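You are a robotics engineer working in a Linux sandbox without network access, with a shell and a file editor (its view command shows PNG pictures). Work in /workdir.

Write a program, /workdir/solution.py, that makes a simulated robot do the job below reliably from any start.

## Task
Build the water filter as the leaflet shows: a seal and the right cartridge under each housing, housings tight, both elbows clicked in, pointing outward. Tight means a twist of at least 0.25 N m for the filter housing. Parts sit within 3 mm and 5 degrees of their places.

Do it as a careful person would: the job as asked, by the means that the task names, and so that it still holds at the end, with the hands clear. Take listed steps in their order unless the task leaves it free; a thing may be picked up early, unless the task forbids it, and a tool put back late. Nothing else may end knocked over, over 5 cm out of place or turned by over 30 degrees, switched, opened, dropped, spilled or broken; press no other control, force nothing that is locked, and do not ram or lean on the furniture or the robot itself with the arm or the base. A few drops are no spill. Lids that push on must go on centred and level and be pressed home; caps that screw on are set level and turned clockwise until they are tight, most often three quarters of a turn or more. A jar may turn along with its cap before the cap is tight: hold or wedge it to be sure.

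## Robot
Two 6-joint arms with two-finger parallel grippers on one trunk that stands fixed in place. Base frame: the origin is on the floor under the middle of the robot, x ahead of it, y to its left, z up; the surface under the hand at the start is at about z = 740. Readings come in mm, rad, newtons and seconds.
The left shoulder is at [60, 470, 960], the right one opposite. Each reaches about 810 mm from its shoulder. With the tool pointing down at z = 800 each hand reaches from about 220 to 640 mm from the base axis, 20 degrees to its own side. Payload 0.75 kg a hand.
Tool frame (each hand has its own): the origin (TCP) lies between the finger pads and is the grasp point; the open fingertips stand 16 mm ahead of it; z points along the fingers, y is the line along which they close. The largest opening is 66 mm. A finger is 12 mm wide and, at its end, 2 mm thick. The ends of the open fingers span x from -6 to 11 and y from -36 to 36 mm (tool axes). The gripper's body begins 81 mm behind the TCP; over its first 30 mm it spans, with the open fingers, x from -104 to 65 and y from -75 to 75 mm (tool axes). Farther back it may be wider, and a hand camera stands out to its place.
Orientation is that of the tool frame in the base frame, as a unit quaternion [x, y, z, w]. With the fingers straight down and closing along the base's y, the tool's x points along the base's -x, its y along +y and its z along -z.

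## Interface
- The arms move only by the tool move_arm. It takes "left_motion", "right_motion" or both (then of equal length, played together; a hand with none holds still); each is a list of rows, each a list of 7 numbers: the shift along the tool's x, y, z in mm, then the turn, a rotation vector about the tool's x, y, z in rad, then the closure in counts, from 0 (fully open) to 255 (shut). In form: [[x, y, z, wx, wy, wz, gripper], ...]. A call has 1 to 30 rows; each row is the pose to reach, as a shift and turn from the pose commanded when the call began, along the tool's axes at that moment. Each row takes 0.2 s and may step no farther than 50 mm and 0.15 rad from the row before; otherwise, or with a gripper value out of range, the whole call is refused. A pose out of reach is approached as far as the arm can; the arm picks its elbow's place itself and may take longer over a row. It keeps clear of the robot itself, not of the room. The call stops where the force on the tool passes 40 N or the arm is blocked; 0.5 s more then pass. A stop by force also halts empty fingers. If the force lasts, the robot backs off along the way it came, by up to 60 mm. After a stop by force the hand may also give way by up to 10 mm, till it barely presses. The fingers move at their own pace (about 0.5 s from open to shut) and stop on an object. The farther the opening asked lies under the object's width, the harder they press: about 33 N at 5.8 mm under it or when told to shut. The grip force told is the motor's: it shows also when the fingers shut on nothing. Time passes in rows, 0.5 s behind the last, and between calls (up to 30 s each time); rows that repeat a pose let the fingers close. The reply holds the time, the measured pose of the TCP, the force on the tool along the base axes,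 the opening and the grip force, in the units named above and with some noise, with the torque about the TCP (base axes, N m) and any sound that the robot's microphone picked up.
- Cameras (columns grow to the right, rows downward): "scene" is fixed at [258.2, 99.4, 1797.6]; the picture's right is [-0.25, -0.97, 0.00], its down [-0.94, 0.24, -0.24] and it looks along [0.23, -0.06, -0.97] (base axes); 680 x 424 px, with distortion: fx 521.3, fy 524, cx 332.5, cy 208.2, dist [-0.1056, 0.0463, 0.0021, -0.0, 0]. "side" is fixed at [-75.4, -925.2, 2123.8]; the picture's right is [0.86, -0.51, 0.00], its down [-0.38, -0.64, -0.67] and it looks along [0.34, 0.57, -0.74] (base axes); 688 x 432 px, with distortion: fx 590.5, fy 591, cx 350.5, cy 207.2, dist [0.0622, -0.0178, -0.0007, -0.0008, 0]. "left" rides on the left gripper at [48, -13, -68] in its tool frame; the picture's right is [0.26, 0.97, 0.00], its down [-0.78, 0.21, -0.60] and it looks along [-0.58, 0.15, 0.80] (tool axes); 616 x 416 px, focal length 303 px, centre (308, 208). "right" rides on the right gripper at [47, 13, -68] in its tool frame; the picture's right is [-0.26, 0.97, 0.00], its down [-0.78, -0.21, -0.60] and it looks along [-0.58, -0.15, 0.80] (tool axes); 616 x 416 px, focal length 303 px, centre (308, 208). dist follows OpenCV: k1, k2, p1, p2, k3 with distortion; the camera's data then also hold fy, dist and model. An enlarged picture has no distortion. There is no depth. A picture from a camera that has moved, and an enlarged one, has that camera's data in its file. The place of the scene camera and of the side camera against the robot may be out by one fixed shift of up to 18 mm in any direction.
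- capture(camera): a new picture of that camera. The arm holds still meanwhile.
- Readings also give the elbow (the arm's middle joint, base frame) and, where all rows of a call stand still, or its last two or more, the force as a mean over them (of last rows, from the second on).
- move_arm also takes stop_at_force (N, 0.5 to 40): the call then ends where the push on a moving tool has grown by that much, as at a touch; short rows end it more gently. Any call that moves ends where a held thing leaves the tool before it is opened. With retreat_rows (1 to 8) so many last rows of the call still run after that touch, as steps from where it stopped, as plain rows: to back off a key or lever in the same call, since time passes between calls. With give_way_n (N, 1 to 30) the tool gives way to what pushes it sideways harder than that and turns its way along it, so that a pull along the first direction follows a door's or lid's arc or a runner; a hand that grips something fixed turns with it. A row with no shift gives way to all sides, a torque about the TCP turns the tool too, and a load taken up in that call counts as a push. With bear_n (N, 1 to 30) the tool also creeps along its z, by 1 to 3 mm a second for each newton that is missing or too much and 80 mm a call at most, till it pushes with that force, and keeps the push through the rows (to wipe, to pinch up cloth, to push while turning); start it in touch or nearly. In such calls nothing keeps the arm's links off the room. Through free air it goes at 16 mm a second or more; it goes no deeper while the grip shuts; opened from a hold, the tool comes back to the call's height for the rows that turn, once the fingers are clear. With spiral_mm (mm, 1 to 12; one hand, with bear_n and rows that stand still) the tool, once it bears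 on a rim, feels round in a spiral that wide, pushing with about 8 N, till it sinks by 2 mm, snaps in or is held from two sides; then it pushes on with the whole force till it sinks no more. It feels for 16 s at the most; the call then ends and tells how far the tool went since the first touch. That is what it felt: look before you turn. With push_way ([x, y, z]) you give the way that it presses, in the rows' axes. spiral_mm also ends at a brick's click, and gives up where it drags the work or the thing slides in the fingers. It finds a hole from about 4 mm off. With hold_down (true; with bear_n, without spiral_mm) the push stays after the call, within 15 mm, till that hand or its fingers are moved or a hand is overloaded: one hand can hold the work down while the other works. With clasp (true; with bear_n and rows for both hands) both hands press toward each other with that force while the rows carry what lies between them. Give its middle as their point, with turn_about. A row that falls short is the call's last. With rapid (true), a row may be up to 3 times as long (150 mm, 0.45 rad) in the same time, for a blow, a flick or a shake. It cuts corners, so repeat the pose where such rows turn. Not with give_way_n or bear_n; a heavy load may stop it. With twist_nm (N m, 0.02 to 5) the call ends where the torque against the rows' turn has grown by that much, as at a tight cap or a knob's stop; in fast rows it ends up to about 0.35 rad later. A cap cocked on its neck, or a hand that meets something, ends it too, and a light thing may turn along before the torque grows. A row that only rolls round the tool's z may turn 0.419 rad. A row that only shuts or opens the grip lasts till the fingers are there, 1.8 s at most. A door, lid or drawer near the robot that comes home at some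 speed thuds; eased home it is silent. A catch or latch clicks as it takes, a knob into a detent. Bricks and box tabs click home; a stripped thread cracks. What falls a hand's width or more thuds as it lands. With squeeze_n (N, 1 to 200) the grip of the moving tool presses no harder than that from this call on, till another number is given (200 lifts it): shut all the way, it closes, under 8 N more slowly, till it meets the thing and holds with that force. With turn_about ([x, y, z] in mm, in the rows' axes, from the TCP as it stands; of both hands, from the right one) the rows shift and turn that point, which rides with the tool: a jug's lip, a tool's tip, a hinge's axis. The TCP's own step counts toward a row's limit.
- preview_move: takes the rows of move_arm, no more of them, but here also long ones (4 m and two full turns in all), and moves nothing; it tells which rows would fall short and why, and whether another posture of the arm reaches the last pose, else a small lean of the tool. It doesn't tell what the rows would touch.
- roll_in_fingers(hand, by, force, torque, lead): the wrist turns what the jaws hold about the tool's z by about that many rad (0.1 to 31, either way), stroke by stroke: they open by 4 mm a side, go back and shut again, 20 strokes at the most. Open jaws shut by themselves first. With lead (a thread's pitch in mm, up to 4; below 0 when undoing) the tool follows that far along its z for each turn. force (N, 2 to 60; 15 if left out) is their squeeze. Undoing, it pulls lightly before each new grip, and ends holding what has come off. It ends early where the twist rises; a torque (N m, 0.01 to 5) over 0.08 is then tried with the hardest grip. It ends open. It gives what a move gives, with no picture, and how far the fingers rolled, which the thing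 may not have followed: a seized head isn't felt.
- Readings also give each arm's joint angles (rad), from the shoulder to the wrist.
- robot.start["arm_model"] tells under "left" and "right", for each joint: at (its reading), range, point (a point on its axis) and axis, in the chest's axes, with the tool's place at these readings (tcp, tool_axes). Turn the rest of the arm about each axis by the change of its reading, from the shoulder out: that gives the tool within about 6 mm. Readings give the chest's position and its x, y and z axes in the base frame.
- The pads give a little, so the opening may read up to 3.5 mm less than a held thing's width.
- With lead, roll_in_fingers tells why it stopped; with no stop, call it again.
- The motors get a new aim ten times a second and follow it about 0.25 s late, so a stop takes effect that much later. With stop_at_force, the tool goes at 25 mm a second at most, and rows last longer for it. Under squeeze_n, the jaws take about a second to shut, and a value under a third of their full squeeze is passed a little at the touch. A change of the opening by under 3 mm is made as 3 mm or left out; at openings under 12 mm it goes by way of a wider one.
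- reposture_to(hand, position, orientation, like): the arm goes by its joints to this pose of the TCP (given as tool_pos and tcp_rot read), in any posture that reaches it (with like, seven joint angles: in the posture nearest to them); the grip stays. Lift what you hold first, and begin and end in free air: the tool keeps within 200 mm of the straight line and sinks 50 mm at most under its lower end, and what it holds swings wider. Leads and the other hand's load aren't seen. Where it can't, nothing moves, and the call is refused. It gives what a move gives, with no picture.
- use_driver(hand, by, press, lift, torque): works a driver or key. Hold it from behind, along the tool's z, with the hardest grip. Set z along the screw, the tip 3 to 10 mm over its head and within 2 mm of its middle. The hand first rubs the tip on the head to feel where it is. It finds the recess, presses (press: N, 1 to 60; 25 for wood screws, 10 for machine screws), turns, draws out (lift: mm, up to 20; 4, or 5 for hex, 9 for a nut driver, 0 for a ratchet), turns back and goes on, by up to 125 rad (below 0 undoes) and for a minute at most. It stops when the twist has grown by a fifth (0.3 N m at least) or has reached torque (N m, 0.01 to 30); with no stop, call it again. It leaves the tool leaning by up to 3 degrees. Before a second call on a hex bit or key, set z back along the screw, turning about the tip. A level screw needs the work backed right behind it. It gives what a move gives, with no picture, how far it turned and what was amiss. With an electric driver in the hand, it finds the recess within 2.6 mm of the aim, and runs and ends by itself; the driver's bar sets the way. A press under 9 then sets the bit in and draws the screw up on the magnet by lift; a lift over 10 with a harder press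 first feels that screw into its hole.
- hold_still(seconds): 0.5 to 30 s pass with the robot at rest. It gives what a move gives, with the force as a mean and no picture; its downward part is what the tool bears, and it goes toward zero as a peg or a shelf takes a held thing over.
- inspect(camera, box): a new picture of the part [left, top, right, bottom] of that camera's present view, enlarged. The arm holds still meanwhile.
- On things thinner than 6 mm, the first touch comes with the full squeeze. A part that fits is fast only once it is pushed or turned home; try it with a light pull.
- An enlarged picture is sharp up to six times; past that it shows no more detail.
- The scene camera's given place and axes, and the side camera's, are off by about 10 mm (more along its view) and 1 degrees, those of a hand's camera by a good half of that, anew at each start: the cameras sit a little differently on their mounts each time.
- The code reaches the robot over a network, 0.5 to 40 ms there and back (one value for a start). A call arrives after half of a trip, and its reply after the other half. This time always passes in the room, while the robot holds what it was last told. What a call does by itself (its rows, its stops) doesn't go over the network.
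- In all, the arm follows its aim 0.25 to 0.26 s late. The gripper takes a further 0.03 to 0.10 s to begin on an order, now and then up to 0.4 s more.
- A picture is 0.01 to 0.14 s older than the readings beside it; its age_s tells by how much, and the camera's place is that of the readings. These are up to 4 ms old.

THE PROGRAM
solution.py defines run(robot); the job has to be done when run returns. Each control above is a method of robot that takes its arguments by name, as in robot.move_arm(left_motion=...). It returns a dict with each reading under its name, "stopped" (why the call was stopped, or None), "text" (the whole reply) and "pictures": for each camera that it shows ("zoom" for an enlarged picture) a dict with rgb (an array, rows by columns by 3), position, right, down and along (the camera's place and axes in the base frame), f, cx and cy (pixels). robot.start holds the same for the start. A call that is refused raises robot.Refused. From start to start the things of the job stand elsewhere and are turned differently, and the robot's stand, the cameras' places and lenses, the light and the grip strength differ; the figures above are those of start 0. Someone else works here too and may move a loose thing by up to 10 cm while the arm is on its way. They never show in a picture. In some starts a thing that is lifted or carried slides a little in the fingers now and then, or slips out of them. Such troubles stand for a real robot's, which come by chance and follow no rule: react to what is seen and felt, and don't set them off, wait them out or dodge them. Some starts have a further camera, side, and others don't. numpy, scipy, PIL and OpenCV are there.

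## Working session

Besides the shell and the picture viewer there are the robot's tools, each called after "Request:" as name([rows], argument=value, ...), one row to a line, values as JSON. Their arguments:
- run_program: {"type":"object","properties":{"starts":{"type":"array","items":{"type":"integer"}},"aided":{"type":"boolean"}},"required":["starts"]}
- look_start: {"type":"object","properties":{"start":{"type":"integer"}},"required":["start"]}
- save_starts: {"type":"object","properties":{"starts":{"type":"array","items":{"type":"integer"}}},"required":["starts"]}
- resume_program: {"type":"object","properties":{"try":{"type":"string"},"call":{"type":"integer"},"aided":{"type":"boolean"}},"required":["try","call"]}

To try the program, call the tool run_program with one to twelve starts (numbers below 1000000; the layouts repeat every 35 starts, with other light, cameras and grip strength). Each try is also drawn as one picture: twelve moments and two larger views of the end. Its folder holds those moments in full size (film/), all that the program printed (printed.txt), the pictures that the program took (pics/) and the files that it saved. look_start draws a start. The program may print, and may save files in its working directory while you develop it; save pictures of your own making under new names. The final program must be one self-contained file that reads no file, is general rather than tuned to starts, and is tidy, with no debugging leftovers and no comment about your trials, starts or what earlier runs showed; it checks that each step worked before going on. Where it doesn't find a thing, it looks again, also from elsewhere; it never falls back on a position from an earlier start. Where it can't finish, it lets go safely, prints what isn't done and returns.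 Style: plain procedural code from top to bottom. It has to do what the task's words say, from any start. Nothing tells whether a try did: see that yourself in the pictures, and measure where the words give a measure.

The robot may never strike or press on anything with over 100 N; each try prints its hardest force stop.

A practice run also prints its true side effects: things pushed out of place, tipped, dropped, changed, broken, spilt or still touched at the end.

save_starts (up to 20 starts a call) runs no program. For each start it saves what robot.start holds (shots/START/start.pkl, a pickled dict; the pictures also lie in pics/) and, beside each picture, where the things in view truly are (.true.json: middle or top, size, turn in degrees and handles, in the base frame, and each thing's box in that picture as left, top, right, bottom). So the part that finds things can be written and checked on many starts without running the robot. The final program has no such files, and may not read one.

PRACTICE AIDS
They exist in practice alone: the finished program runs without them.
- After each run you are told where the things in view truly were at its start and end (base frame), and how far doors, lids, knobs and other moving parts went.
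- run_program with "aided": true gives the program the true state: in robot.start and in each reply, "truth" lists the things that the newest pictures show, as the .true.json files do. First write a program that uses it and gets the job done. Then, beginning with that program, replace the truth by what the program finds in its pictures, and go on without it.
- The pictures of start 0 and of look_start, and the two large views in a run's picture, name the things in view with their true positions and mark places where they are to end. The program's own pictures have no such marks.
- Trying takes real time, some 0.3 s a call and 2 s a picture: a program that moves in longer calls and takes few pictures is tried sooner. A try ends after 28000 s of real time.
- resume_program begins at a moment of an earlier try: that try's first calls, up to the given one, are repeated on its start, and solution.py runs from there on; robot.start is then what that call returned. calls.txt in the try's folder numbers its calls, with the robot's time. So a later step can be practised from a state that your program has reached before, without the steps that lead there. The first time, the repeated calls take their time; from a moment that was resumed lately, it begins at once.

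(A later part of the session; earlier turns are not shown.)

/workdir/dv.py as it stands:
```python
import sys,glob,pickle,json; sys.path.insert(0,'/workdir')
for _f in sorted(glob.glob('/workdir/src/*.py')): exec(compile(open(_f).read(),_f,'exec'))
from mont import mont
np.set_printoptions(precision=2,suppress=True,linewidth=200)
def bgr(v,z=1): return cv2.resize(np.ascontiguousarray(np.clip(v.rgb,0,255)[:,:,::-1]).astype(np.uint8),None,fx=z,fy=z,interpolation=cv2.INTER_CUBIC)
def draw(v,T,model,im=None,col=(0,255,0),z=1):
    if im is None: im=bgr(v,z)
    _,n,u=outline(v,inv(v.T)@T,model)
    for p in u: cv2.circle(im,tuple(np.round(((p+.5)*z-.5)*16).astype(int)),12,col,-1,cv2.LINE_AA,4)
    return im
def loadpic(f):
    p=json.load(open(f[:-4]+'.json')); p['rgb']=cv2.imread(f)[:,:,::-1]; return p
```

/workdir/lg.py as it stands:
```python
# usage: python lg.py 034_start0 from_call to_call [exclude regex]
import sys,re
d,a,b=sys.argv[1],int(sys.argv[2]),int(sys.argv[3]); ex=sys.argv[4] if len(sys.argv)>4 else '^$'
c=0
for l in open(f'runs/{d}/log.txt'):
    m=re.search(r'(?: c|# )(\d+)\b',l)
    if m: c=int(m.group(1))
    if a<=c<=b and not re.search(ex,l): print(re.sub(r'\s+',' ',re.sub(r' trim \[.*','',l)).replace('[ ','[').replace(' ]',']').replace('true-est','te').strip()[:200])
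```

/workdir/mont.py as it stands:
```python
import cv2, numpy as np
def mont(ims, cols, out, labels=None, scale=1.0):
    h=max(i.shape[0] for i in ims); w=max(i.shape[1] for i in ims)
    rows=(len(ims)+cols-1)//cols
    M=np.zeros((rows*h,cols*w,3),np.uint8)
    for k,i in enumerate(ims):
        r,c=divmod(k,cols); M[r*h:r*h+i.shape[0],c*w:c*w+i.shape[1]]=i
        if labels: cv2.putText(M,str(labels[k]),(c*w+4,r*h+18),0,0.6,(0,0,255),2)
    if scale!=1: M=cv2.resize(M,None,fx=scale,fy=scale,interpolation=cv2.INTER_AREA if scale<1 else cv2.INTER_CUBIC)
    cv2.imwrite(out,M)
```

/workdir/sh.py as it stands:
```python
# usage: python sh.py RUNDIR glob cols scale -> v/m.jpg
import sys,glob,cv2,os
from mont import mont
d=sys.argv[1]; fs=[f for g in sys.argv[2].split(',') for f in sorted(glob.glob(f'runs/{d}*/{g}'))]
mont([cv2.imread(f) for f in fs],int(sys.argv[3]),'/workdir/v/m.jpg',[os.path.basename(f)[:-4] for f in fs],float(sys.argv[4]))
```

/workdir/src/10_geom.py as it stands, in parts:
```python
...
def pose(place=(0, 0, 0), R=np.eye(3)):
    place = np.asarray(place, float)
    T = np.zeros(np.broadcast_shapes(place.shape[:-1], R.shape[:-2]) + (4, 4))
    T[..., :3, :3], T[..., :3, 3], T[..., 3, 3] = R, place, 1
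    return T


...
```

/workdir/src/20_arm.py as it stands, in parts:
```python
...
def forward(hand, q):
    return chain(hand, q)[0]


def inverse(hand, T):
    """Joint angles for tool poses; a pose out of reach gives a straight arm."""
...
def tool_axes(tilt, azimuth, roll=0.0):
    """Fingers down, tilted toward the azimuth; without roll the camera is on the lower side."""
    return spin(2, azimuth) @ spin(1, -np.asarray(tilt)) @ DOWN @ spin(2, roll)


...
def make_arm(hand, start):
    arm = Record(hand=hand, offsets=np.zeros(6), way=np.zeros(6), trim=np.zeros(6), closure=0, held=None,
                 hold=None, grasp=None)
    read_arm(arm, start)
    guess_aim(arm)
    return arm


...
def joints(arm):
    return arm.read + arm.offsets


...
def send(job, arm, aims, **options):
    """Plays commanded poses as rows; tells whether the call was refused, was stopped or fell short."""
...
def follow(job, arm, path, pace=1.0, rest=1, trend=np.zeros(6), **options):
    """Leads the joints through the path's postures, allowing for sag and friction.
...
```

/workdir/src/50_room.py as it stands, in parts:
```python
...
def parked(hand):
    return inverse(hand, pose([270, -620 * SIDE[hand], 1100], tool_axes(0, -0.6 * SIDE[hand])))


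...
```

View /workdir/v/m.jpg

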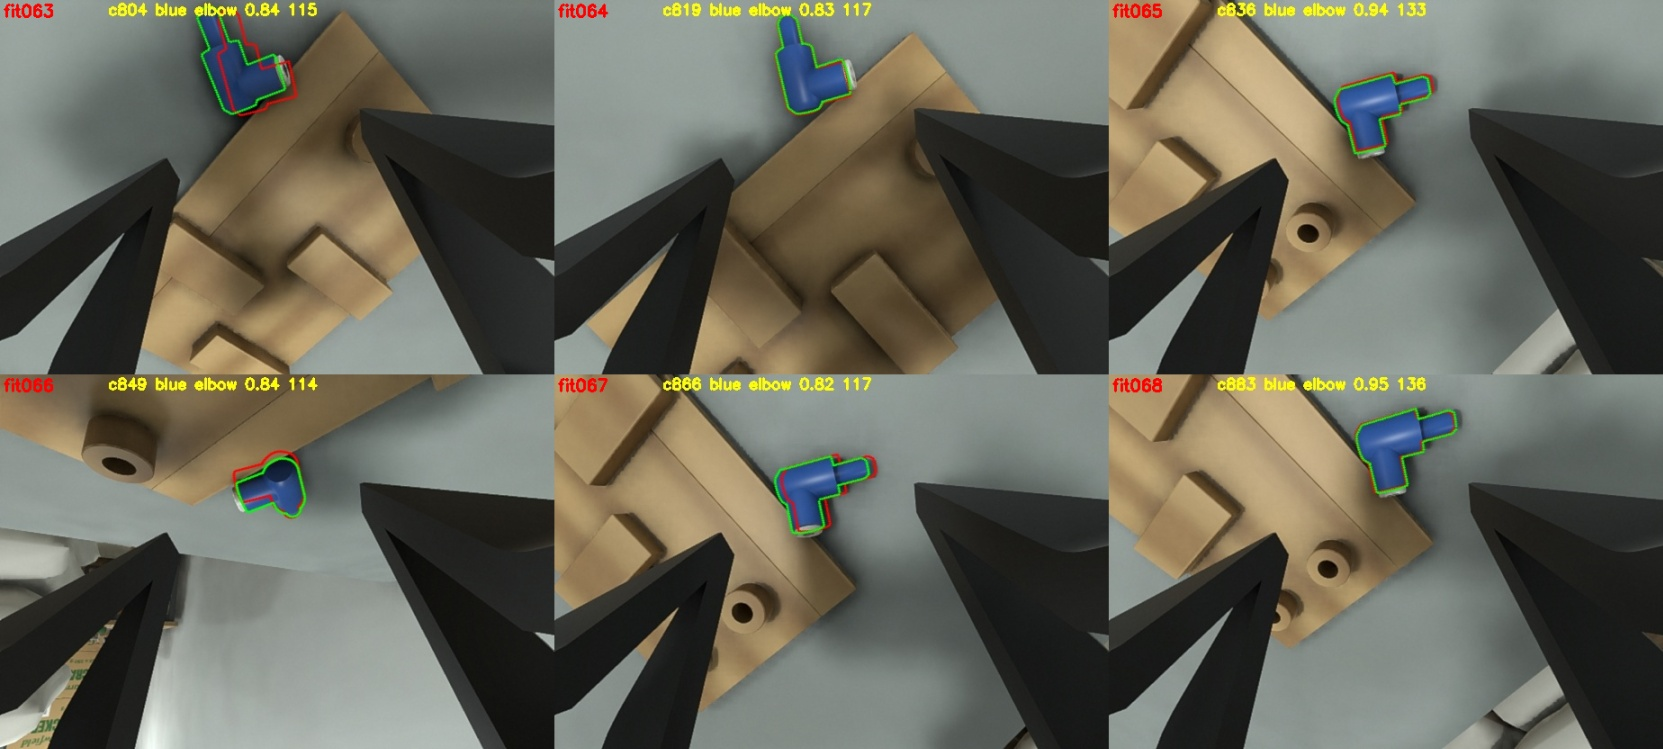

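```bash
cd /workdir && python lg.py 035_start23 757 812 '^ ?pick|ATTEMPT' | cut -c1-170; python sh.py 035_start23 'fit059.jpg,fit06[0135].jpg,fit07[01].jpg' 4 0.7
```

```text
plan c757 blue elbow [704. -365. 749.] lean 96 right tilt 90 w 43.7 roll False cost 15.3 to [300. -132. 750.] final False
fit59 c759 look_at share 0.75 n 104 moved [8.2 0.6 2.3] [17. 5.7 5.4] lean 114.4 hd 21.3 | te [-9.7 -2.4 2.] tilt 116 yaw 22.0
plan c762 blue elbow [713. -364. 751.] lean 114 right tilt 90 w 43.7 roll False cost 32.0 to [353. -222. 750.] final False
fit60 c764 look_at share 0.89 n 122 moved [-8.1 3.7 0.] [0.2 -0.3 -2.4] lean 90.1 hd 14.8 | te [-1.9 -6.3 6.2] tilt 116 yaw 22.0
plan c767 blue elbow [705. -360. 749.] lean 90 right tilt 90 w 43.7 roll False cost 15.1 to [360. -222. 750.] final False
fit61 c769 look_at share 0.45 n 61 moved [3.9 -4.2 0.5] [0.3 1. 8.6] lean 90.7 hd 23.5 | te [-4.7 -2.4 5.7] tilt 116 yaw 22.0
fit62 c769 look_at share 0.53 n 77 moved [8.1 -4.3 2.5] [11.1 5.1 -14.3] lean 101.7 hd 1.3 | te [-11.6 -1.1 2.8] tilt 116 yaw 22.0
search4 c772 [('blue elbow', ([703.0, -366.0, 749.0], 0.47))]
plan c772 blue elbow [703. -366. 749.] lean 89 right tilt 90 w 43.7 roll False cost 19.1 to [360. -222. 750.] final False
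fit63 c774 look_at share 0.44 n 60 moved [6. 1.2 0.5] [1.5 0.5 5.2] lean 90.6 hd 23.9 | te [-5.1 -2.5 5.9] tilt 116 yaw 22.0
fit64 c774 look_at share 0.71 n 98 moved [9.3 1.7 2.4] [21.5 13.7 -0.4] lean 113.7 hd 21.1 | te [-9.2 -2.6 2.1] tilt 116 yaw 22.0
plan c777 blue elbow [712. -364. 751.] lean 114 right tilt 90 w 43.7 roll False cost 33.8 to [353. -222. 750.] final False
fit65 c779 look_at share 0.86 n 119 moved [-7.6 3.6 0.1] [0.2 -0.2 -2.4] lean 90.2 hd 14.6 | te [-1.8 -6.4 6.2] tilt 116 yaw 22.0
plan c782 blue elbow [704. -360. 749.] lean 90 right tilt 90 w 43.7 roll False cost 21.1 to [360. -222. 750.] final False
fit66 c784 look_at share 0.44 n 59 moved [4. -4.5 0.5] [0.1 0.9 8.9] lean 90.5 hd 23.6 | te [-4.7 -2.2 5.7] tilt 116 yaw 22.0
fit67 c784 look_at share 0.79 n 108 moved [6. -4.5 3.3] [21.3 13.8 4.3] lean 114.5 hd 21.5 | te [-7.5 -1.7 1.] tilt 116 yaw 22.0
plan c787 blue elbow [710. -365. 752.] lean 114 right tilt 90 w 43.7 roll False cost 35.4 to [300. -132. 750.] final False
fit68 c789 look_at share 0.42 n 55 moved [-0.4 2.5 -0.] [-0. 0.1 6.2] lean 90.0 hd 23.5 | te [-6.4 -4.7 6.3] tilt 116 yaw 22.0
fit69 c789 look_at share 0.66 n 88 moved [2.9 1.6 1.6] [8.9 5.8 -16.5] lean 99.6 hd 1.6 | te [-12.3 -2.7 4.] tilt 116 yaw 22.0
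plan c792 blue elbow [713. -363. 750.] lean 100 right tilt 90 w 43.7 roll False cost 23.1 to [300. -132. 750.] final False
fit70 c794 look_at share 0.27 n 37 moved [3.8 -4.7 0.] [0.2 -0. -12.2] lean 90.2 hd -11.8 | te [-17.3 3. 6.2] tilt 116 yaw 22.0
fit71 c794 look_at share 0.58 n 79 moved [-0.5 -3.9 2.1] [12.4 0. -3.3] lean 102.4 hd -2.3 | te [-12.2 1.6 2.9] tilt 116 yaw 22.0
glide c806 short 2.2 [-2.3 0.4 -4.5 0.1 0.9 -0.] F [2.7 0.3 12.2]
shut c807 -> 32.1 29.0
GONE blue elbow [713. -367. 751.]
```

View /workdir/v/m.jpg

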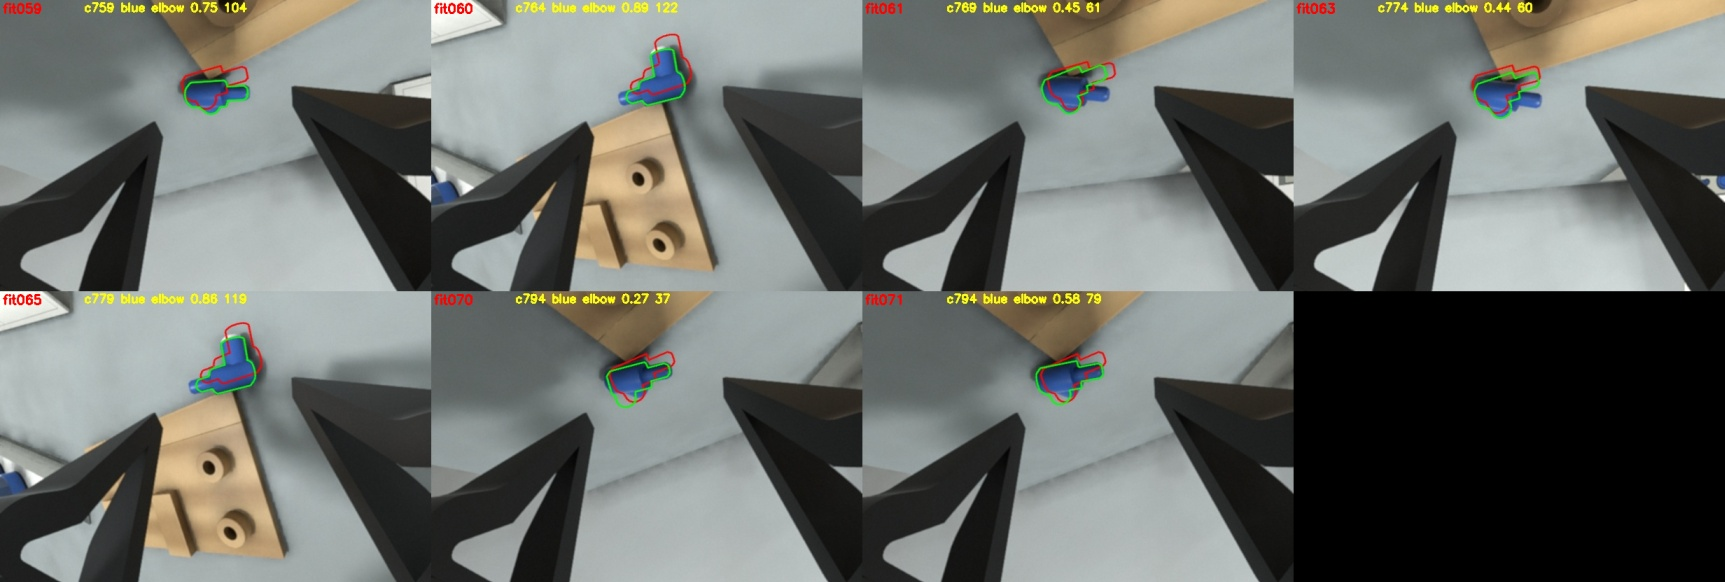

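```bash
cd /workdir && cat > pk.py <<'E'
# usage: python pk.py cols scale RUN:fit,fit RUN:fit ...
import sys,cv2
from mont import mont
fs=[];ls=[]
for a in sys.argv[3:]:
    d,ns=a.split(':')
    for n in ns.split(','):
        f=f'runs/{d}/'+(f'fit{int(n):03d}.jpg' if n.isdigit() else n)
        im=cv2.imread(f); fs.append(cv2.resize(im,(616,416)) if im.shape[1]!=616 else im); ls.append(d.split('start')[1]+':'+n[:8])
mont(fs,int(sys.argv[1]),'/workdir/v/m.jpg',ls,float(sys.argv[2]))
E
python pk.py 4 0.68 035_start2:35,36 035_start4:39,40 035_start25:32,33 035_start9:27,28,29,30,39,40; grep -h -e '^  fit3[56] ' runs/035_start2/log.txt | cut -c1-200;  grep -h -e '^  fit\(39\|4[0-2]\) ' runs/035_start4/log.txt | cut -c1-200; grep -h -e '^  fit\(2[5-9]\|3[0-9]\) ' runs/035_start9/log.txt | sed 's/  */ /g' | cut -c1-170
```

```text
  fit35 c357 look_at share 0.16 n 15 moved [ 3.9 -1.8  0.4] [-0.2 -1.2  5.5] lean 90.6  | true-est [  2.8 -47.8   0.3] tilt 90 yaw -175.0
  fit36 c357 look_at share 0.23 n 22 moved [ 6.6 -0.5 -1.1] [-6.9  8.2  9.3] lean 83.3  | true-est [ -0.3 -49.1   1.1] tilt 90 yaw -175.0
  fit39 c487 look_at share 0.17 n 12 moved [ 1.6 -0.8  0.4] [ 1.5 -0.7 -1.1] lean 90.8  | true-est [-2.8  4.9  0.4] tilt 90 yaw 8.0
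  fit40 c487 look_at share 0.18 n 12 moved [-2.1 -1.   0.4] [-1.5 -1.5  0.6] lean 88.8  | true-est [0.8 4.8 0.2] tilt 90 yaw 8.0
  fit41 c494 look_at share 0.23 n 13 moved [-0.1 -6.   0.5] [ 5.5 -2.3  5.3] lean 90.5  | true-est [-1.4  9.4  0.2] tilt 90 yaw 8.0
  fit42 c494 look_at share 0.10 n 6 moved [ 0.  -1.8  0.8] [ 1.  -0.9 -0.3] lean 90.3  | true-est [-1.3  5.7 -0. ] tilt 90 yaw 8.0
 fit25 c286 look_at_load share 0.91 n 114 moved [-0.5 0. 0.5] [ 0. 0.7 -0. ] lean 1.2 | true-est [ 9.1 -4.5 -0.1] tilt 1 yaw -72.0
 fit26 c292 look_at_load share 0.97 n 117 moved [ 0. -0.1 0.3] [-0.1 -0. -0. ] lean 0.1 | true-est [ 9.2 -4.5 -0.2] tilt 0 yaw -72.0
 fit27 c302 fit_at_seat share 0.21 n 35 moved [-1.1 -0.6 -2.3] [ 0.2 -0.2 -0.9] lean 0.3 | true-est [ 7.3 -9.1 4.3] tilt 7 yaw -73.0
 fit28 c306 fit_at_seat share 0.34 n 54 moved [-1. -1.4 3. ] [ 0.5 -0.3 3.4] lean 0.6 | true-est [ 7.2 -8.3 -1. ] tilt 7 yaw -73.0
 fit29 c310 fit_at_seat share 0.43 n 71 moved [ 0.6 -1.9 0.2] [ 1.6 0.6 -1.7] lean 1.7 | true-est [ 5.6 -7.7 1.8] tilt 7 yaw -73.0
 fit30 c318 look_at share 0.41 n 50 moved [ 1.7 -7.4 -0.2] [-0. -0. -0.4] lean 90.0 | true-est [ -1.4 -30.5 45.1] tilt 9 yaw -62.0
 fit31 c318 look_at share 0.44 n 52 moved [ 1.7 -3. -0.5] [-2.7 0.4 -0.8] lean 87.3 | true-est [ -1.4 -34.9 45.4] tilt 9 yaw -62.0
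 fit32 c325 look_at share 0.56 n 77 moved [7.3 7.5 0.1] [-0. -0. -0.1] lean 90.0 | true-est [ 24. -41.7 41.9] tilt 0 yaw -64.0
 fit33 c325 look_at share 0.74 n 101 moved [7.4 6.4 0.6] [-6.3 -0. 0.9] lean 96.3 | true-est [ 23.9 -40.6 41.4] tilt 0 yaw -64.0
 fit34 c343 look_at share 0.47 n 68 moved [ 1.7 11.6 0.3] [-0. 0. 0.5] lean 96.3 | true-est [ 22.2 -52.2 41.1] tilt 0 yaw -64.0
 fit35 c343 look_at share 0.55 n 79 moved [ 1.2 14.1 -1.2] [-11.8 -0.5 3.4] lean 108.1 | true-est [ 22.7 -54.7 42.6] tilt 0 yaw -64.0
 fit36 c350 look_at share 0.49 n 67 moved [ 9.6 -14.1 0. ] [ 0. 0. -0.4] lean 90.0 | true-est [ 19.9 209.3 42. ] tilt 0 yaw -64.0
 fit37 c350 look_at share 0.51 n 70 moved [ 9.7 -14.2 0.4] [ 0.4 0.9 -0.5] lean 90.4 | true-est [ 19.8 209.5 41.6] tilt 0 yaw -64.0
 fit38 c357 fit_at_seat share 0.82 n 104 moved [-0.5 -0.7 -0.4] [ 0.5 0.4 -0.6] lean 0.6 | true-est [ 8.7 -3.9 0.4] tilt 0 yaw -64.0
 fit39 c364 look_at share 0.51 n 70 moved [ 0.9 -0.3 0.2] [ 0.1 -26.2 -0.4] lean 90.8 | true-est [ 9.2 -6.1 0.6] tilt 90 yaw -59.0
```

View /workdir/v/m.jpg

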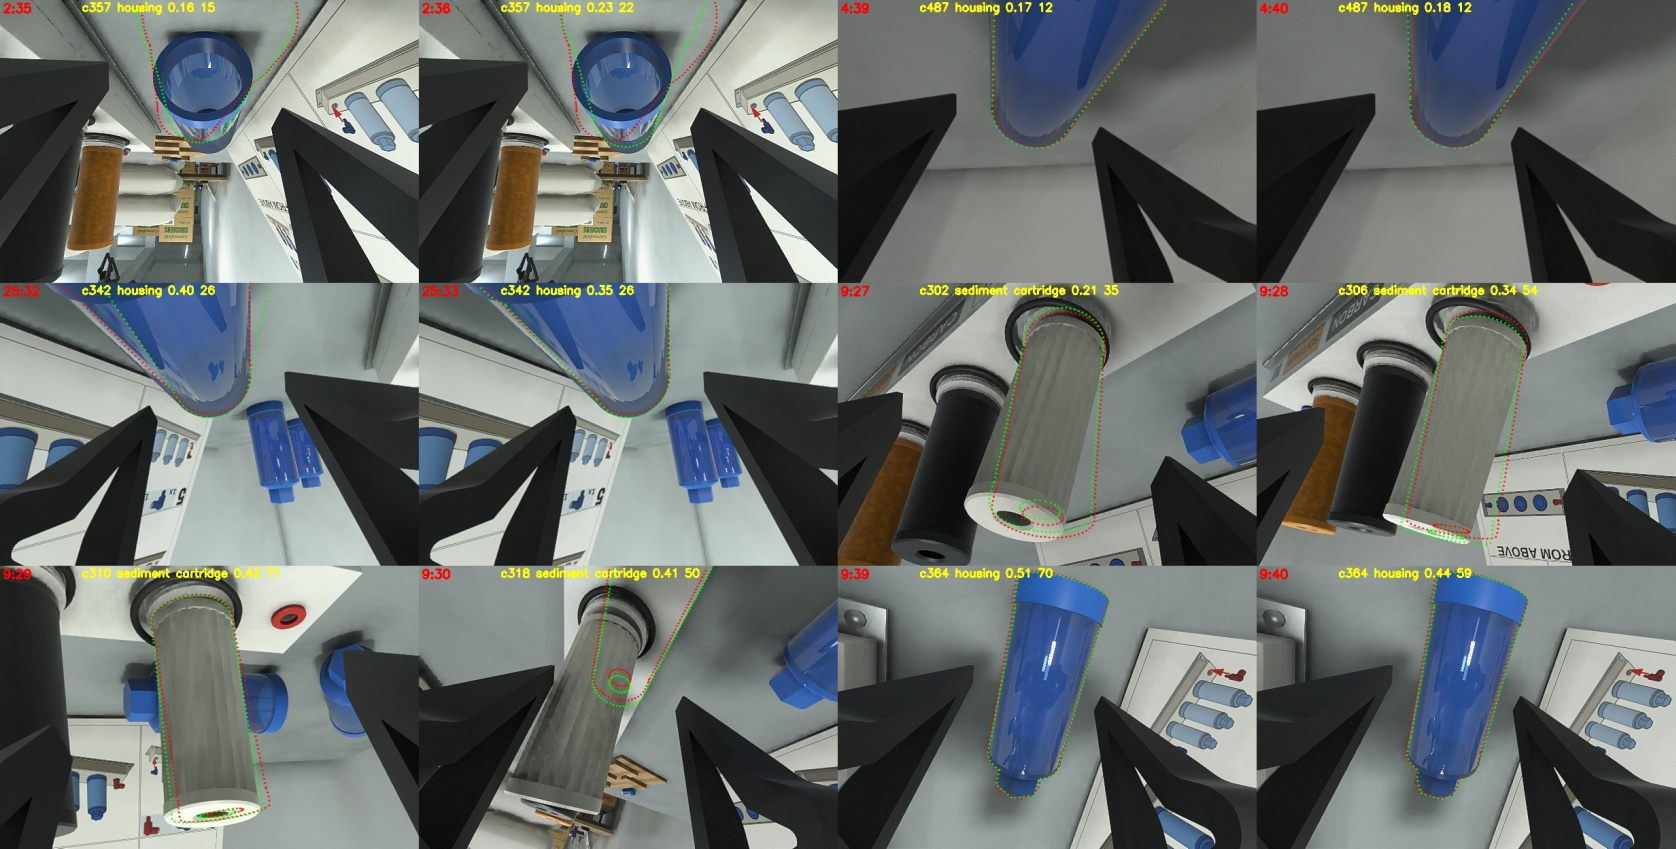

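```bash
cd /workdir && python lg.py 035_start9 280 302 | cut -c1-170; for s in 2 25 4 23; do echo == $s; grep -B1 -A0 'lower c' runs/035_start$s/log.txt | sed 's/  */ /g' | paste - - - | cut -c1-130 | sed -n '4,12p'; done
```

```text
glide c280 short 0.6 [-0.2 -0.7 -0.6 -0.4 -0. -0.] F [0.9 0.5 2.6]
shut c281 -> 38.8 32.8
pick c282 True
look_out c285 right True [-216. -110. 100.]
fit25 c286 look_at_load share 0.91 n 114 moved [-0.5 0. 0.5] [0. 0.7 -0.] lean 1.2 | te [9.1 -4.5 -0.1] tilt 1 yaw -72.0
glide c291 short -1.1 [-0.1 0.1 1.1 -0.2 -0.1 -0.2] F [0.6 -1.6 3.5]
fit26 c292 look_at_load share 0.97 n 117 moved [0. -0.1 0.3] [-0.1 -0. -0.] lean 0.1 | te [9.2 -4.5 -0.2] tilt 0 yaw -72.0
glide c297 short 7.2 [-0.8 0.2 -7.2 0.1 0.2 -0.2] F [1.2 -0.7 14.2] STALL clear 60.0
lower c297 True
set_down c297 True
look_out c301 left True [-103. 115. 126.]
fit27 c302 fit_at_seat share 0.21 n 35 moved [-1.1 -0.6 -2.3] [0.2 -0.2 -0.9] lean 0.3 | te [7.3 -9.1 4.3] tilt 7 yaw -73.0
== 2
 glide c183 short 2.2 [-1.8 -1.4 -2.2 -0.3 0.3 -0. ] F [ 0. -0.1 3.8]	 lower c183 True	--
 glide c217 short 0.8 [-0.2 0.4 -0.8 -0. 0.4 -0. ] F [ 0.7 -0.6 3.4]	 lower c217 True	--
 glide c251 short 4.1 [-1. 0.8 -4.1 0.5 0.2 -0.2] F [ 7.3 -6.7 7.9] STALL clear 60.0	 lower c251 True	--
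 glide c289 short 20.7 [ -1.5 2.6 -20.7 0.5 0.5 -0. ] F [-0.7 -0.4 5.8] STALL clear 60.0	 lower c289 False	--
 glide c304 short 3.6 [-0.4 0.6 -3.6 0.2 0.5 -0. ] F [ 0.8 -1.2 5. ] STALL clear 60.0	 lower c304 True	--
 glide c343 short 4.3 [-1.1 0.1 -4.3 0.1 0.3 0. ] F [ 0.2 -0.6 8.2] STALL clear 60.0	 lower c343 True	--
 glide c381 short 3.4 [-0.6 2.1 -3.4 0.6 0. 0.2] F [-4.8 4.9 9.9]	 lower c381 True	--
 glide c428 short 5.8 [ 0. 0. -5.8 0.3 0.3 -0. ] F [-5.7 -4.3 7.3] STALL clear 39.7	 lower c428 True	--
 glide c523 short 5.5 [-0.3 0.1 -5.5 0.1 0.3 0.1] F [-5.6 5.8 7.1] STALL clear 44.5	 lower c523 True	--
== 25
 glide c173 short 2.8 [-0.1 1. -2.8 0.2 0.1 0.1] F [ 0.3 -1.8 4.2]	 lower c173 True	--
 glide c205 short 20.7 [ -4.6 -2. -20.7 -0.5 1.1 -0.2] F [ 8. 4.4 10.4] STALL clear 60.0	 lower c205 False	--
 glide c220 short 13.8 [ -0.3 0.6 -13.8 -0.3 0.7 -0.1] F [1.5 0.9 2.2] STALL clear 60.0	 lower c220 True	--
 glide c255 short 20.7 [ -3.8 -2.8 -20.7 -0.7 1. 0.1] F [6.2 6.4 9.5] STALL clear 60.0	 lower c255 False	--
 glide c272 short 23.8 [ -2.8 -3.4 -23.8 -0.9 1.1 -0.1] F [1. 0.2 2. ] STALL clear 60.0	 lower c272 False	--
 glide c288 short 3.0 [ 0.5 -0.1 -3. -0.3 0.4 0.1] F [1.2 0.9 5.7]	 lower c288 True	--
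 glide c328 short 3.0 [-1.3 0.8 -3. 0.3 0.3 0.1] F [ 1.4 -1.8 5.5]	 lower c328 True	--
 glide c366 short 3.2 [-0.8 -0.8 -3.2 -0.3 -0.1 0.2] F [ 0.2 -2.7 9. ]	 lower c366 True	--
 glide c412 short 6.3 [-1. 1.2 -6.3 -0.5 -0.3 0.2] F [ 1.7 -1.6 8.6] STALL clear 29.6	 lower c412 True	--
== 4
 glide c158 short 7.4 [-0.5 0.8 -7.4 0.4 0.4 0.1] F [ 1.9 -3.1 2. ] STALL clear 60.0	 lower c158 True	--
 glide c199 short 3.7 [-0.2 0.5 -3.7 0.4 0.2 -0.2] F [0.8 1.1 3.2] STALL clear 60.0	 lower c199 True	--
 glide c234 short 3.3 [-1.3 0.8 -3.3 0.3 0.3 0.1] F [ 3. -3.5 7.5]	 lower c234 True	--
 glide c265 short 3.8 [ 0.4 1.3 -3.8 0.4 -0.1 0. ] F [-2.4 3.5 6.3] STALL clear 39.4	 lower c265 True	--
 glide c313 short 5.3 [-0.5 0.5 -5.3 0.1 0.5 0.2] F [-6.4 -2.4 8.8] STALL clear 53.9	 lower c313 True	--
 glide c421 short 5.0 [-0.3 -0.2 -5. 0.1 0.4 -0.1] F [-4.6 6.1 5.8] STALL clear 51.9	 lower c421 True	--
 glide c522 short 2.0 [-0.4 -0.7 -2. -0.1 -0.1 0.1] F [-3.3 7.1 4.8]	 lower c522 True	--
 glide c571 short 5.3 [-1.2 -0.5 -5.3 0.3 0.6 -0.2] F [-0.9 -0.6 6.3] STALL clear 54.7	 lower c571 True	--
 glide c647 short 3.1 [ 0.3 -0.3 -3.1 -0.2 -0.1 -0.2] F [-4.7 -9.1 7.8]	 lower c647 True	--
== 23
 glide c154 short -0.3 [ 1. 0.5 0.3 0.1 -0.2 0. ] F [-12.6 -13.3 4. ]	 lower c154 True	--
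 glide c181 short 3.1 [-0.4 -0.8 -3.1 -0.4 0.1 0.1] F [-0.2 1.3 5.6]	 lower c181 True	--
 glide c236 short 3.1 [-1. 0.2 -3.1 0.3 0. -0.3] F [0.3 0.5 4.3]	 lower c236 True	--
 glide c273 short 3.8 [-0.6 1. -3.8 0.3 0.3 0.1] F [ 2.4 -2.2 2.6] STALL clear 60.0	 lower c273 True	--
 glide c306 short 8.2 [-2. 0.4 -8.2 0.3 0.5 -0. ] F [ 6.5 -4.5 11.2] STALL clear 60.0	 lower c306 True	--
 glide c349 short 5.9 [ 0.3 -0.5 -5.9 -0. 0.3 -0.2] F [-5.9 7.2 7.5] STALL clear 44.5	 lower c349 True	--
 glide c460 short 5.6 [-2.1 -0.3 -5.6 -0.1 0.6 -0.1] F [-3. 5.6 6.2] STALL clear 28.1	 lower c460 True	--
 glide c561 short 5.2 [-0.9 0. -5.2 0.2 0.4 -0.1] F [-0.7 0.5 8.6] STALL clear 50.7	 lower c561 True	--
 glide c643 short 1.6 [ 0.6 0.8 -1.6 -0.1 -0.3 -0.3] F [ -7.1 -10.3 7.5]	 lower c643 True	--
```

```bash
cd /workdir && sed -n '196,199p' runs/035_start25/calls.txt | cut -c1-400; python lg.py 035_start25 186 290 'ATTEMPT|look_out|set_down' | cut -c1-150
```

```text
196 331.4 s inspect
197 332.4 s move_arm
198 333.3 s move_arm
199 334.3 s move_arm
glide c191 short 0.1 [0.6 1.1 -0.1 -0.1 0. -0.] F [0.6 0.5 2.9]
shut c192 -> 40.5 33.2
pick c193 True
fit14 c196 look_at_load share 0.84 n 98 moved [-0.6 -0.4 0.6] [0.1 -0.1 0.] lean 0.3 | te [3.4 -0.4 -0.8] tilt 1 yaw -72.0
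glide c201 short 0.1 [0.1 0.2 -0.1 0.3 -0.3 -0.1] F [-8. -5.4 -0.4]
fit15 c202 look_at_load share 0.75 n 87 moved [-0.1 -0.2 -0.2] [-0.1 0. 0.] lean 0.4 | te [4.1 0.1 0.1] tilt 0 yaw -72.0
glide c205 short 20.7 [-4.6 -2. -20.7 -0.5 1.1 -0.2] F [8. 4.4 10.4] STALL clear 60.0
lower c205 False
fit16 c209 look_at_load share 0.95 n 117 moved [-0.1 -0.4 -0.1] [-1.3 1.6 -0.] lean 2.3 | te [3.4 0.2 0.5] tilt 2 yaw -68.0
glide c215 short 0.9 [-0.5 -0.3 -0.9 0.2 -0.3 0.] F [7.6 5.4 -1.2]
fit17 c216 look_at_load share 0.87 n 101 moved [0.1 -0.1 -0.1] [-0.1 -0.1 -0.] lean 0.3 | te [3.2 -0.6 0.2] tilt 1 yaw -68.0
glide c220 short 13.8 [-0.3 0.6 -13.8 -0.3 0.7 -0.1] F [1.5 0.9 2.2] STALL clear 60.0
lower c220 True
fit18 c225 fit_at_seat share 0.86 n 141 moved [0.4 0.3 0.6] [-0.1 0.1 0.3] lean 0.1 | te [3.2 -0.8 -0.6] tilt 0 yaw -68.0
fasten c225 True
plan c231 carbon cartridge [284. 55. 791.] lean 0 right tilt 10 w 41 roll False cost 0.0 to [476. -100. 792.] final True
fit19 c233 look_at share 0.67 n 109 moved [-0.8 0.1 -0.1] [0. 0.1 -1.5] lean 0.1 | te [3.4 -1.3 0.1] tilt 0 yaw 16.0
fit20 c233 look_at share 0.65 n 106 moved [-0.8 0.3 -0.3] [0. 0.2 -0.9] lean 0.2 | te [3.4 -1.5 0.3] tilt 0 yaw 16.0
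glide c240 short 1.3 [-0.4 0.8 -1.2 -0.1 0.1 0.1] F [0.7 0.8 3.3]
shut c241 -> 41.1 33.0
pick c242 True
fit21 c245 look_at_load share 0.73 n 86 moved [-0.9 -0.9 0.4] [-0.1 -0.3 -0.] lean 0.1 | te [3.7 -0. 0.5] tilt 0 yaw -24.0
glide c251 short -1.8 [0.2 -0.4 1.8 -0. -0.1 -0.1] F [0.5 0.5 1.3]
fit22 c252 look_at_load share 0.64 n 76 moved [0. -0.2 0.] [-0.3 -0.1 0.] lean 0.3 | te [3.7 -0.6 -0.3] tilt 0 yaw -24.0
glide c255 short 20.7 [-3.8 -2.8 -20.7 -0.7 1. 0.1] F [6.2 6.4 9.5] STALL clear 60.0
lower c255 False
fit23 c259 look_at_load share 0.61 n 83 moved [-1.2 -0.6 0.7] [-1.7 3. 0.1] lean 3.7 | te [3.2 -0.3 -0.6] tilt 4 yaw -24.0
glide c268 short -1.3 [-0.4 0.3 1.3 -0. -0.1 -0.3] F [9.4 9.3 -2.8]
fit24 c269 look_at_load share 0.74 n 95 moved [-0.3 0.1 0.2] [1.2 -0.7 0.1] lean 1.3 | te [3.5 -0.3 -0.9] tilt 0 yaw -24.0
glide c272 short 23.8 [-2.8 -3.4 -23.8 -0.9 1.1 -0.1] F [1. 0.2 2.] STALL clear 60.0
lower c272 False
fit25 c276 look_at_load share 0.72 n 88 moved [0.2 -0.2 -0.8] [-0.9 0.5 0.1] lean 0.7 | te [3.3 -0. -0.4] tilt 1 yaw -24.0
glide c282 short -1.5 [-0.2 0.5 1.5 0.1 -0.1 0.1] F [-0.8 -1.5 0.]
fit26 c283 look_at_load share 0.65 n 77 moved [0.2 -0.1 -0.1] [-0.2 -0.1 -0.] lean 0.3 | te [3.2 0.2 -0.4] tilt 0 yaw -24.0
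glide c288 short 3.0 [0.5 -0.1 -3. -0.3 0.4 0.1] F [1.2 0.9 5.7]
lower c288 True
```

```bash
cd /workdir && cat > solution.py <<'E'
import sys; sys.path.insert(0,'/workdir')
from dv import *
def run(robot):
    job=Record(robot=robot,arms={h:make_arm(h,robot.start) for h in SIDE}); out=[]
    for arm in job.arms.values(): follow(job,arm,[joints(arm)-[0,.25,0,0,0,0],parked(arm.hand)])
    for arm in job.arms.values():
        s=SIDE[arm.hand]
        for k,(p,t,az) in enumerate([((330,-400*s,1000),0.1,0),((470,-120*s,1010),0.3,0.7*s),((650,-300*s,1000),0.7,0.2*s)]):
            q=inverse(arm.hand,pose(p,tool_axes(t,az,0.5))); follow(job,arm,[q],rest=2)
            o=inverse(arm.hand,arm.aim)
            for sgn,steps in ((1,(0.04,0.05,0.06)),(-1,(-0.02,-0.03,-0.04))):
                for d in steps:
                    a=inverse(arm.hand,arm.aim); b=o+d*np.array([1,-1,1,1,1,1])
                    send(job,arm,list(forward(arm.hand,np.linspace(a,b,3+3*(d in(0.04,-0.02)))[1:])))
                    out.append((arm.hand,k,sgn,b,arm.read.copy(),arm.wrench.copy()))
        follow(job,arm,[parked(arm.hand)])
    pickle.dump(out,open('fr.pkl','wb'))
E
```

```text
(no output)
```

Request:
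run_program(starts=[0,25,9,2,23,4,33,1])

```text
start 0: the program ran to its end; ended at 71 s after 46 calls; force stops 0; side effects: none; picture: runs/036_start0/film.png
truly, at the start (base frame, mm): seal ring middle [608.0, -218.0, 760.0], turned -101.0 degrees; sediment cartridge middle [345.0, 411.0, 791.0], turned 98.0 degrees; seal ring middle [590.0, -307.0, 760.0], turned -101.0 degrees; carbon cartridge middle [299.0, 122.0, 791.0], turned 134.0 degrees; seal ring middle [661.0, -274.0, 760.0], turned -101.0 degrees; softener cartridge middle [462.0, 309.0, 791.0], turned 166.0 degrees; filter housing middle [585.0, 73.0, 769.0], turned 110.0 degrees; filter housing middle [566.0, 261.0, 811.0], turned -72.0 degrees; filter housing middle [584.0, 397.0, 769.0], turned -106.0 degrees; red elbow middle [475.0, -287.0, 749.0], turned -68.0 degrees; blue elbow middle [454.0, -206.0, 750.0], turned 124.0 degrees; parts board middle [625.0, -300.0, 750.0], turned -101.0 degrees; leaflet middle [754.0, 63.0, 873.0], turned -88.0 degrees
truly, at the end (base frame, mm): seal ring middle [608.0, -218.0, 760.0], turned -101.0 degrees; sediment cartridge middle [345.0, 411.0, 791.0], turned 98.0 degrees; seal ring middle [590.0, -307.0, 760.0], turned -101.0 degrees; carbon cartridge middle [299.0, 122.0, 791.0], turned 134.0 degrees; seal ring middle [661.0, -274.0, 760.0], turned -101.0 degrees; softener cartridge middle [462.0, 309.0, 791.0], turned 166.0 degrees; filter housing middle [585.0, 73.0, 769.0], turned 110.0 degrees; filter housing middle [566.0, 261.0, 811.0], turned -72.0 degrees; filter housing middle [584.0, 397.0, 769.0], turned -106.0 degrees; red elbow middle [475.0, -287.0, 749.0], turned -68.0 degrees; blue elbow middle [454.0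, -206.0, 750.0], turned 124.0 degrees

start 25: the program ran to its end; ended at 68 s after 46 calls; force stops 0; side effects: none; picture: runs/036_start25/film.png
truly, at the start (base frame, mm): seal ring middle [542.0, -387.0, 760.0], turned -89.0 degrees; sediment cartridge middle [513.0, 263.0, 791.0], turned -118.0 degrees; seal ring middle [544.0, -476.0, 760.0], turned -89.0 degrees; carbon cartridge middle [287.0, 54.0, 791.0], turned 16.0 degrees; seal ring middle [606.0, -430.0, 760.0], turned -89.0 degrees; softener cartridge middle [424.0, 245.0, 791.0], turned -25.0 degrees; filter housing middle [615.0, -112.0, 769.0], turned 98.0 degrees; filter housing middle [655.0, 124.0, 811.0], turned -66.0 degrees; filter housing middle [639.0, 293.0, 811.0], turned -111.0 degrees; red elbow middle [398.0, -532.0, 749.0], turned 136.0 degrees; blue elbow middle [395.0, -391.0, 749.0], turned -75.0 degrees; parts board middle [577.0, -463.0, 750.0], turned -89.0 degrees
truly, at the end (base frame, mm): seal ring middle [542.0, -387.0, 760.0], turned -89.0 degrees; sediment cartridge middle [513.0, 263.0, 791.0], turned -118.0 degrees; seal ring middle [544.0, -476.0, 760.0], turned -89.0 degrees; carbon cartridge middle [287.0, 54.0, 791.0], turned 16.0 degrees; seal ring middle [606.0, -430.0, 760.0], turned -89.0 degrees; softener cartridge middle [424.0, 245.0, 791.0], turned -25.0 degrees; filter housing middle [615.0, -112.0, 769.0], turned 98.0 degrees; filter housing middle [655.0, 124.0, 811.0], turned -66.0 degrees; filter housing middle [639.0, 293.0, 811.0], turned -111.0 degrees; red elbow middle [398.0, -532.0, 749.0], turned 136.0 degrees; blue elbow middle [395.0, -391.0, 749.0], turned -75.0 degrees

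start 9: the program ran to its end; ended at 71 s after 46 calls; force stops 0; side effects: none; picture: runs/036_start9/film.png
truly, at the start (base frame, mm): seal ring middle [564.0, -163.0, 760.0], turned -111.0 degrees; sediment cartridge middle [276.0, 469.0, 791.0], turned -34.0 degrees; seal ring middle [532.0, -247.0, 760.0], turned -111.0 degrees; carbon cartridge middle [436.0, 363.0, 791.0], turned -86.0 degrees; seal ring middle [607.0, -227.0, 760.0], turned -111.0 degrees; softener cartridge middle [350.0, 350.0, 791.0], turned -41.0 degrees; filter housing middle [623.0, 253.0, 769.0], turned -59.0 degrees; filter housing middle [592.0, 402.0, 769.0], turned -105.0 degrees; filter housing middle [583.0, 538.0, 811.0], turned -81.0 degrees; red elbow middle [487.0, -348.0, 753.0], turned -142.0 degrees; blue elbow middle [624.0, -336.0, 751.0], turned -145.0 degrees; parts board middle [567.0, -247.0, 750.0], turned -111.0 degrees
truly, at the end (base frame, mm): seal ring middle [564.0, -163.0, 760.0], turned -111.0 degrees; sediment cartridge middle [276.0, 469.0, 791.0], turned -34.0 degrees; seal ring middle [532.0, -247.0, 760.0], turned -111.0 degrees; carbon cartridge middle [436.0, 363.0, 791.0], turned -86.0 degrees; seal ring middle [607.0, -227.0, 760.0], turned -111.0 degrees; softener cartridge middle [350.0, 350.0, 791.0], turned -41.0 degrees; filter housing middle [623.0, 253.0, 769.0], turned -59.0 degrees; filter housing middle [592.0, 402.0, 769.0], turned -105.0 degrees; filter housing middle [583.0, 538.0, 811.0], turned -81.0 degrees; red elbow middle [487.0, -348.0, 753.0], turned -142.0 degrees; blue elbow middle [624.0, -336.0, 751.0], turned -145.0 degrees

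start 2: the program ran to its end; ended at 70 s after 46 calls; force stops 0; side effects: none; picture: runs/036_start2/film.png
truly, at the start (base frame, mm): seal ring middle [518.0, -154.0, 760.0], turned -95.0 degrees; sediment cartridge middle [414.0, 430.0, 791.0], turned -160.0 degrees; seal ring middle [511.0, -244.0, 760.0], turned -95.0 degrees; carbon cartridge middle [447.0, 352.0, 791.0], turned 170.0 degrees; seal ring middle [577.0, -204.0, 760.0], turned -95.0 degrees; softener cartridge middle [540.0, 444.0, 791.0], turned -165.0 degrees; filter housing middle [586.0, 123.0, 769.0], turned -67.0 degrees; filter housing middle [620.0, 389.0, 811.0], turned -95.0 degrees; filter housing middle [689.0, 386.0, 769.0], turned -65.0 degrees; red elbow middle [384.0, -290.0, 749.0], turned 143.0 degrees; blue elbow middle [519.0, -392.0, 749.0], turned -69.0 degrees
truly, at the end (base frame, mm): seal ring middle [518.0, -154.0, 760.0], turned -95.0 degrees; sediment cartridge middle [414.0, 430.0, 791.0], turned -160.0 degrees; seal ring middle [511.0, -244.0, 760.0], turned -95.0 degrees; carbon cartridge middle [447.0, 352.0, 791.0], turned 170.0 degrees; seal ring middle [577.0, -204.0, 760.0], turned -95.0 degrees; softener cartridge middle [540.0, 444.0, 791.0], turned -165.0 degrees; filter housing middle [586.0, 123.0, 769.0], turned -67.0 degrees; filter housing middle [620.0, 389.0, 811.0], turned -95.0 degrees; filter housing middle [689.0, 386.0, 769.0], turned -65.0 degrees; red elbow middle [384.0, -290.0, 749.0], turned 143.0 degrees; blue elbow middle [519.0, -392.0, 749.0], turned -69.0 degrees

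start 23: the program ran to its end; ended at 67 s after 46 calls; force stops 0; side effects: none; picture: runs/036_start23/film.png
truly, at the start (base frame, mm): seal ring middle [529.0, -227.0, 760.0], turned -67.0 degrees; sediment cartridge middle [456.0, 461.0, 791.0], turned 68.0 degrees; seal ring middle [564.0, -310.0, 760.0], turned -67.0 degrees; carbon cartridge middle [439.0, 192.0, 791.0], turned -161.0 degrees; seal ring middle [605.0, -244.0, 760.0], turned -67.0 degrees; softener cartridge middle [422.0, 282.0, 791.0], turned -58.0 degrees; filter housing middle [655.0, 172.0, 769.0], turned 99.0 degrees; filter housing middle [633.0, 307.0, 811.0], turned -101.0 degrees; filter housing middle [625.0, 448.0, 811.0], turned -106.0 degrees; red elbow middle [740.0, -443.0, 749.0], turned -162.0 degrees; blue elbow middle [705.0, -358.0, 755.0], turned 18.0 degrees
truly, at the end (base frame, mm): seal ring middle [529.0, -227.0, 760.0], turned -67.0 degrees; sediment cartridge middle [456.0, 461.0, 791.0], turned 68.0 degrees; seal ring middle [564.0, -310.0, 760.0], turned -67.0 degrees; carbon cartridge middle [439.0, 192.0, 791.0], turned -161.0 degrees; seal ring middle [605.0, -244.0, 760.0], turned -67.0 degrees; softener cartridge middle [422.0, 282.0, 791.0], turned -58.0 degrees; filter housing middle [655.0, 172.0, 769.0], turned 99.0 degrees; filter housing middle [633.0, 307.0, 811.0], turned -101.0 degrees; filter housing middle [625.0, 448.0, 811.0], turned -106.0 degrees; red elbow middle [740.0, -443.0, 749.0], turned -162.0 degrees; blue elbow middle [705.0, -358.0, 755.0], turned 18.0 degrees

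start 4: the program ran to its end; ended at 71 s after 46 calls; force stops 0; side effects: none; picture: runs/036_start4/film.png
truly, at the start (base frame, mm): seal ring middle [542.0, -300.0, 760.0], turned -90.0 degrees; sediment cartridge middle [465.0, 328.0, 791.0], turned 76.0 degrees; seal ring middle [542.0, -390.0, 760.0], turned -90.0 degrees; carbon cartridge middle [372.0, 215.0, 791.0], turned -69.0 degrees; seal ring middle [605.0, -344.0, 760.0], turned -90.0 degrees; softener cartridge middle [371.0, 285.0, 791.0], turned -84.0 degrees; filter housing middle [645.0, 211.0, 769.0], turned 45.0 degrees; filter housing middle [595.0, 328.0, 769.0], turned 159.0 degrees; filter housing middle [668.0, 458.0, 769.0], turned 8.0 degrees; red elbow middle [330.0, -323.0, 749.0], turned 74.0 degrees; blue elbow middle [528.0, -472.0, 762.0], turned 48.0 degrees; parts board middle [575.0, -377.0, 750.0], turned -90.0 degrees
truly, at the end (base frame, mm): seal ring middle [542.0, -300.0, 760.0], turned -90.0 degrees; sediment cartridge middle [465.0, 328.0, 791.0], turned 76.0 degrees; seal ring middle [542.0, -390.0, 760.0], turned -90.0 degrees; carbon cartridge middle [372.0, 215.0, 791.0], turned -69.0 degrees; seal ring middle [605.0, -344.0, 760.0], turned -90.0 degrees; softener cartridge middle [371.0, 285.0, 791.0], turned -84.0 degrees; filter housing middle [645.0, 211.0, 769.0], turned 45.0 degrees; filter housing middle [595.0, 328.0, 769.0], turned 159.0 degrees; filter housing middle [668.0, 458.0, 769.0], turned 8.0 degrees; red elbow middle [330.0, -323.0, 749.0], turned 74.0 degrees; blue elbow middle [528.0, -472.0, 762.0], turned 48.0 degrees

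start 33: the program ran to its end; ended at 70 s after 46 calls; force stops 0; side effects: none; picture: runs/036_start33/film.png
truly, at the start (base frame, mm): seal ring middle [584.0, -270.0, 760.0], turned -62.0 degrees; sediment cartridge middle [440.0, 379.0, 791.0], turned -114.0 degrees; seal ring middle [626.0, -350.0, 760.0], turned -62.0 degrees; carbon cartridge middle [344.0, 50.0, 791.0], turned 157.0 degrees; seal ring middle [661.0, -281.0, 760.0], turned -62.0 degrees; softener cartridge middle [310.0, 218.0, 791.0], turned 25.0 degrees; filter housing middle [571.0, 170.0, 769.0], turned -78.0 degrees; filter housing middle [595.0, 295.0, 811.0], turned -90.0 degrees; filter housing middle [626.0, 391.0, 769.0], turned -148.0 degrees; red elbow middle [725.0, -418.0, 751.0], turned 32.0 degrees; blue elbow middle [541.0, -525.0, 749.0], turned 81.0 degrees; parts board middle [649.0, -323.0, 750.0], turned -62.0 degrees; leaflet middle [757.0, 71.0, 873.0], turned -85.0 degrees
truly, at the end (base frame, mm): seal ring middle [584.0, -270.0, 760.0], turned -62.0 degrees; sediment cartridge middle [440.0, 379.0, 791.0], turned -114.0 degrees; seal ring middle [626.0, -350.0, 760.0], turned -62.0 degrees; carbon cartridge middle [344.0, 50.0, 791.0], turned 157.0 degrees; seal ring middle [661.0, -281.0, 760.0], turned -62.0 degrees; softener cartridge middle [310.0, 218.0, 791.0], turned 25.0 degrees; filter housing middle [571.0, 170.0, 769.0], turned -78.0 degrees; filter housing middle [595.0, 295.0, 811.0], turned -90.0 degrees; filter housing middle [626.0, 391.0, 769.0], turned -148.0 degrees; red elbow middle [725.0, -418.0, 751.0], turned 32.0 degrees; blue elbow middle [541.0, -525.0, 749.0], turned 81.0 degrees

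start 1: the program ran to its end; ended at 71 s after 46 calls; force stops 0; side effects: none; picture: runs/036_start1/film.png
truly, at the start (base frame, mm): seal ring middle [506.0, -254.0, 760.0], turned -88.0 degrees; sediment cartridge middle [427.0, 496.0, 791.0], turned 111.0 degrees; seal ring middle [508.0, -344.0, 760.0], turned -88.0 degrees; carbon cartridge middle [433.0, 275.0, 791.0], turned -3.0 degrees; seal ring middle [570.0, -297.0, 760.0], turned -88.0 degrees; softener cartridge middle [389.0, 357.0, 791.0], turned -70.0 degrees; filter housing middle [606.0, 138.0, 811.0], turned -91.0 degrees; filter housing middle [586.0, 270.0, 769.0], turned 143.0 degrees; filter housing middle [544.0, 408.0, 811.0], turned -107.0 degrees; red elbow middle [592.0, -525.0, 749.0], turned -12.0 degrees; blue elbow middle [742.0, -331.0, 749.0], turned 122.0 degrees; parts board middle [541.0, -330.0, 750.0], turned -88.0 degrees
truly, at the end (base frame, mm): seal ring middle [506.0, -254.0, 760.0], turned -88.0 degrees; sediment cartridge middle [427.0, 496.0, 791.0], turned 111.0 degrees; seal ring middle [508.0, -344.0, 760.0], turned -88.0 degrees; carbon cartridge middle [433.0, 275.0, 791.0], turned -3.0 degrees; seal ring middle [570.0, -297.0, 760.0], turned -88.0 degrees; softener cartridge middle [389.0, 357.0, 791.0], turned -70.0 degrees; filter housing middle [606.0, 138.0, 811.0], turned -91.0 degrees; filter housing middle [586.0, 270.0, 769.0], turned 143.0 degrees; filter housing middle [544.0, 408.0, 811.0], turned -107.0 degrees; red elbow middle [592.0, -525.0, 749.0], turned -12.0 degrees; blue elbow middle [742.0, -331.0, 749.0], turned 122.0 degrees
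```

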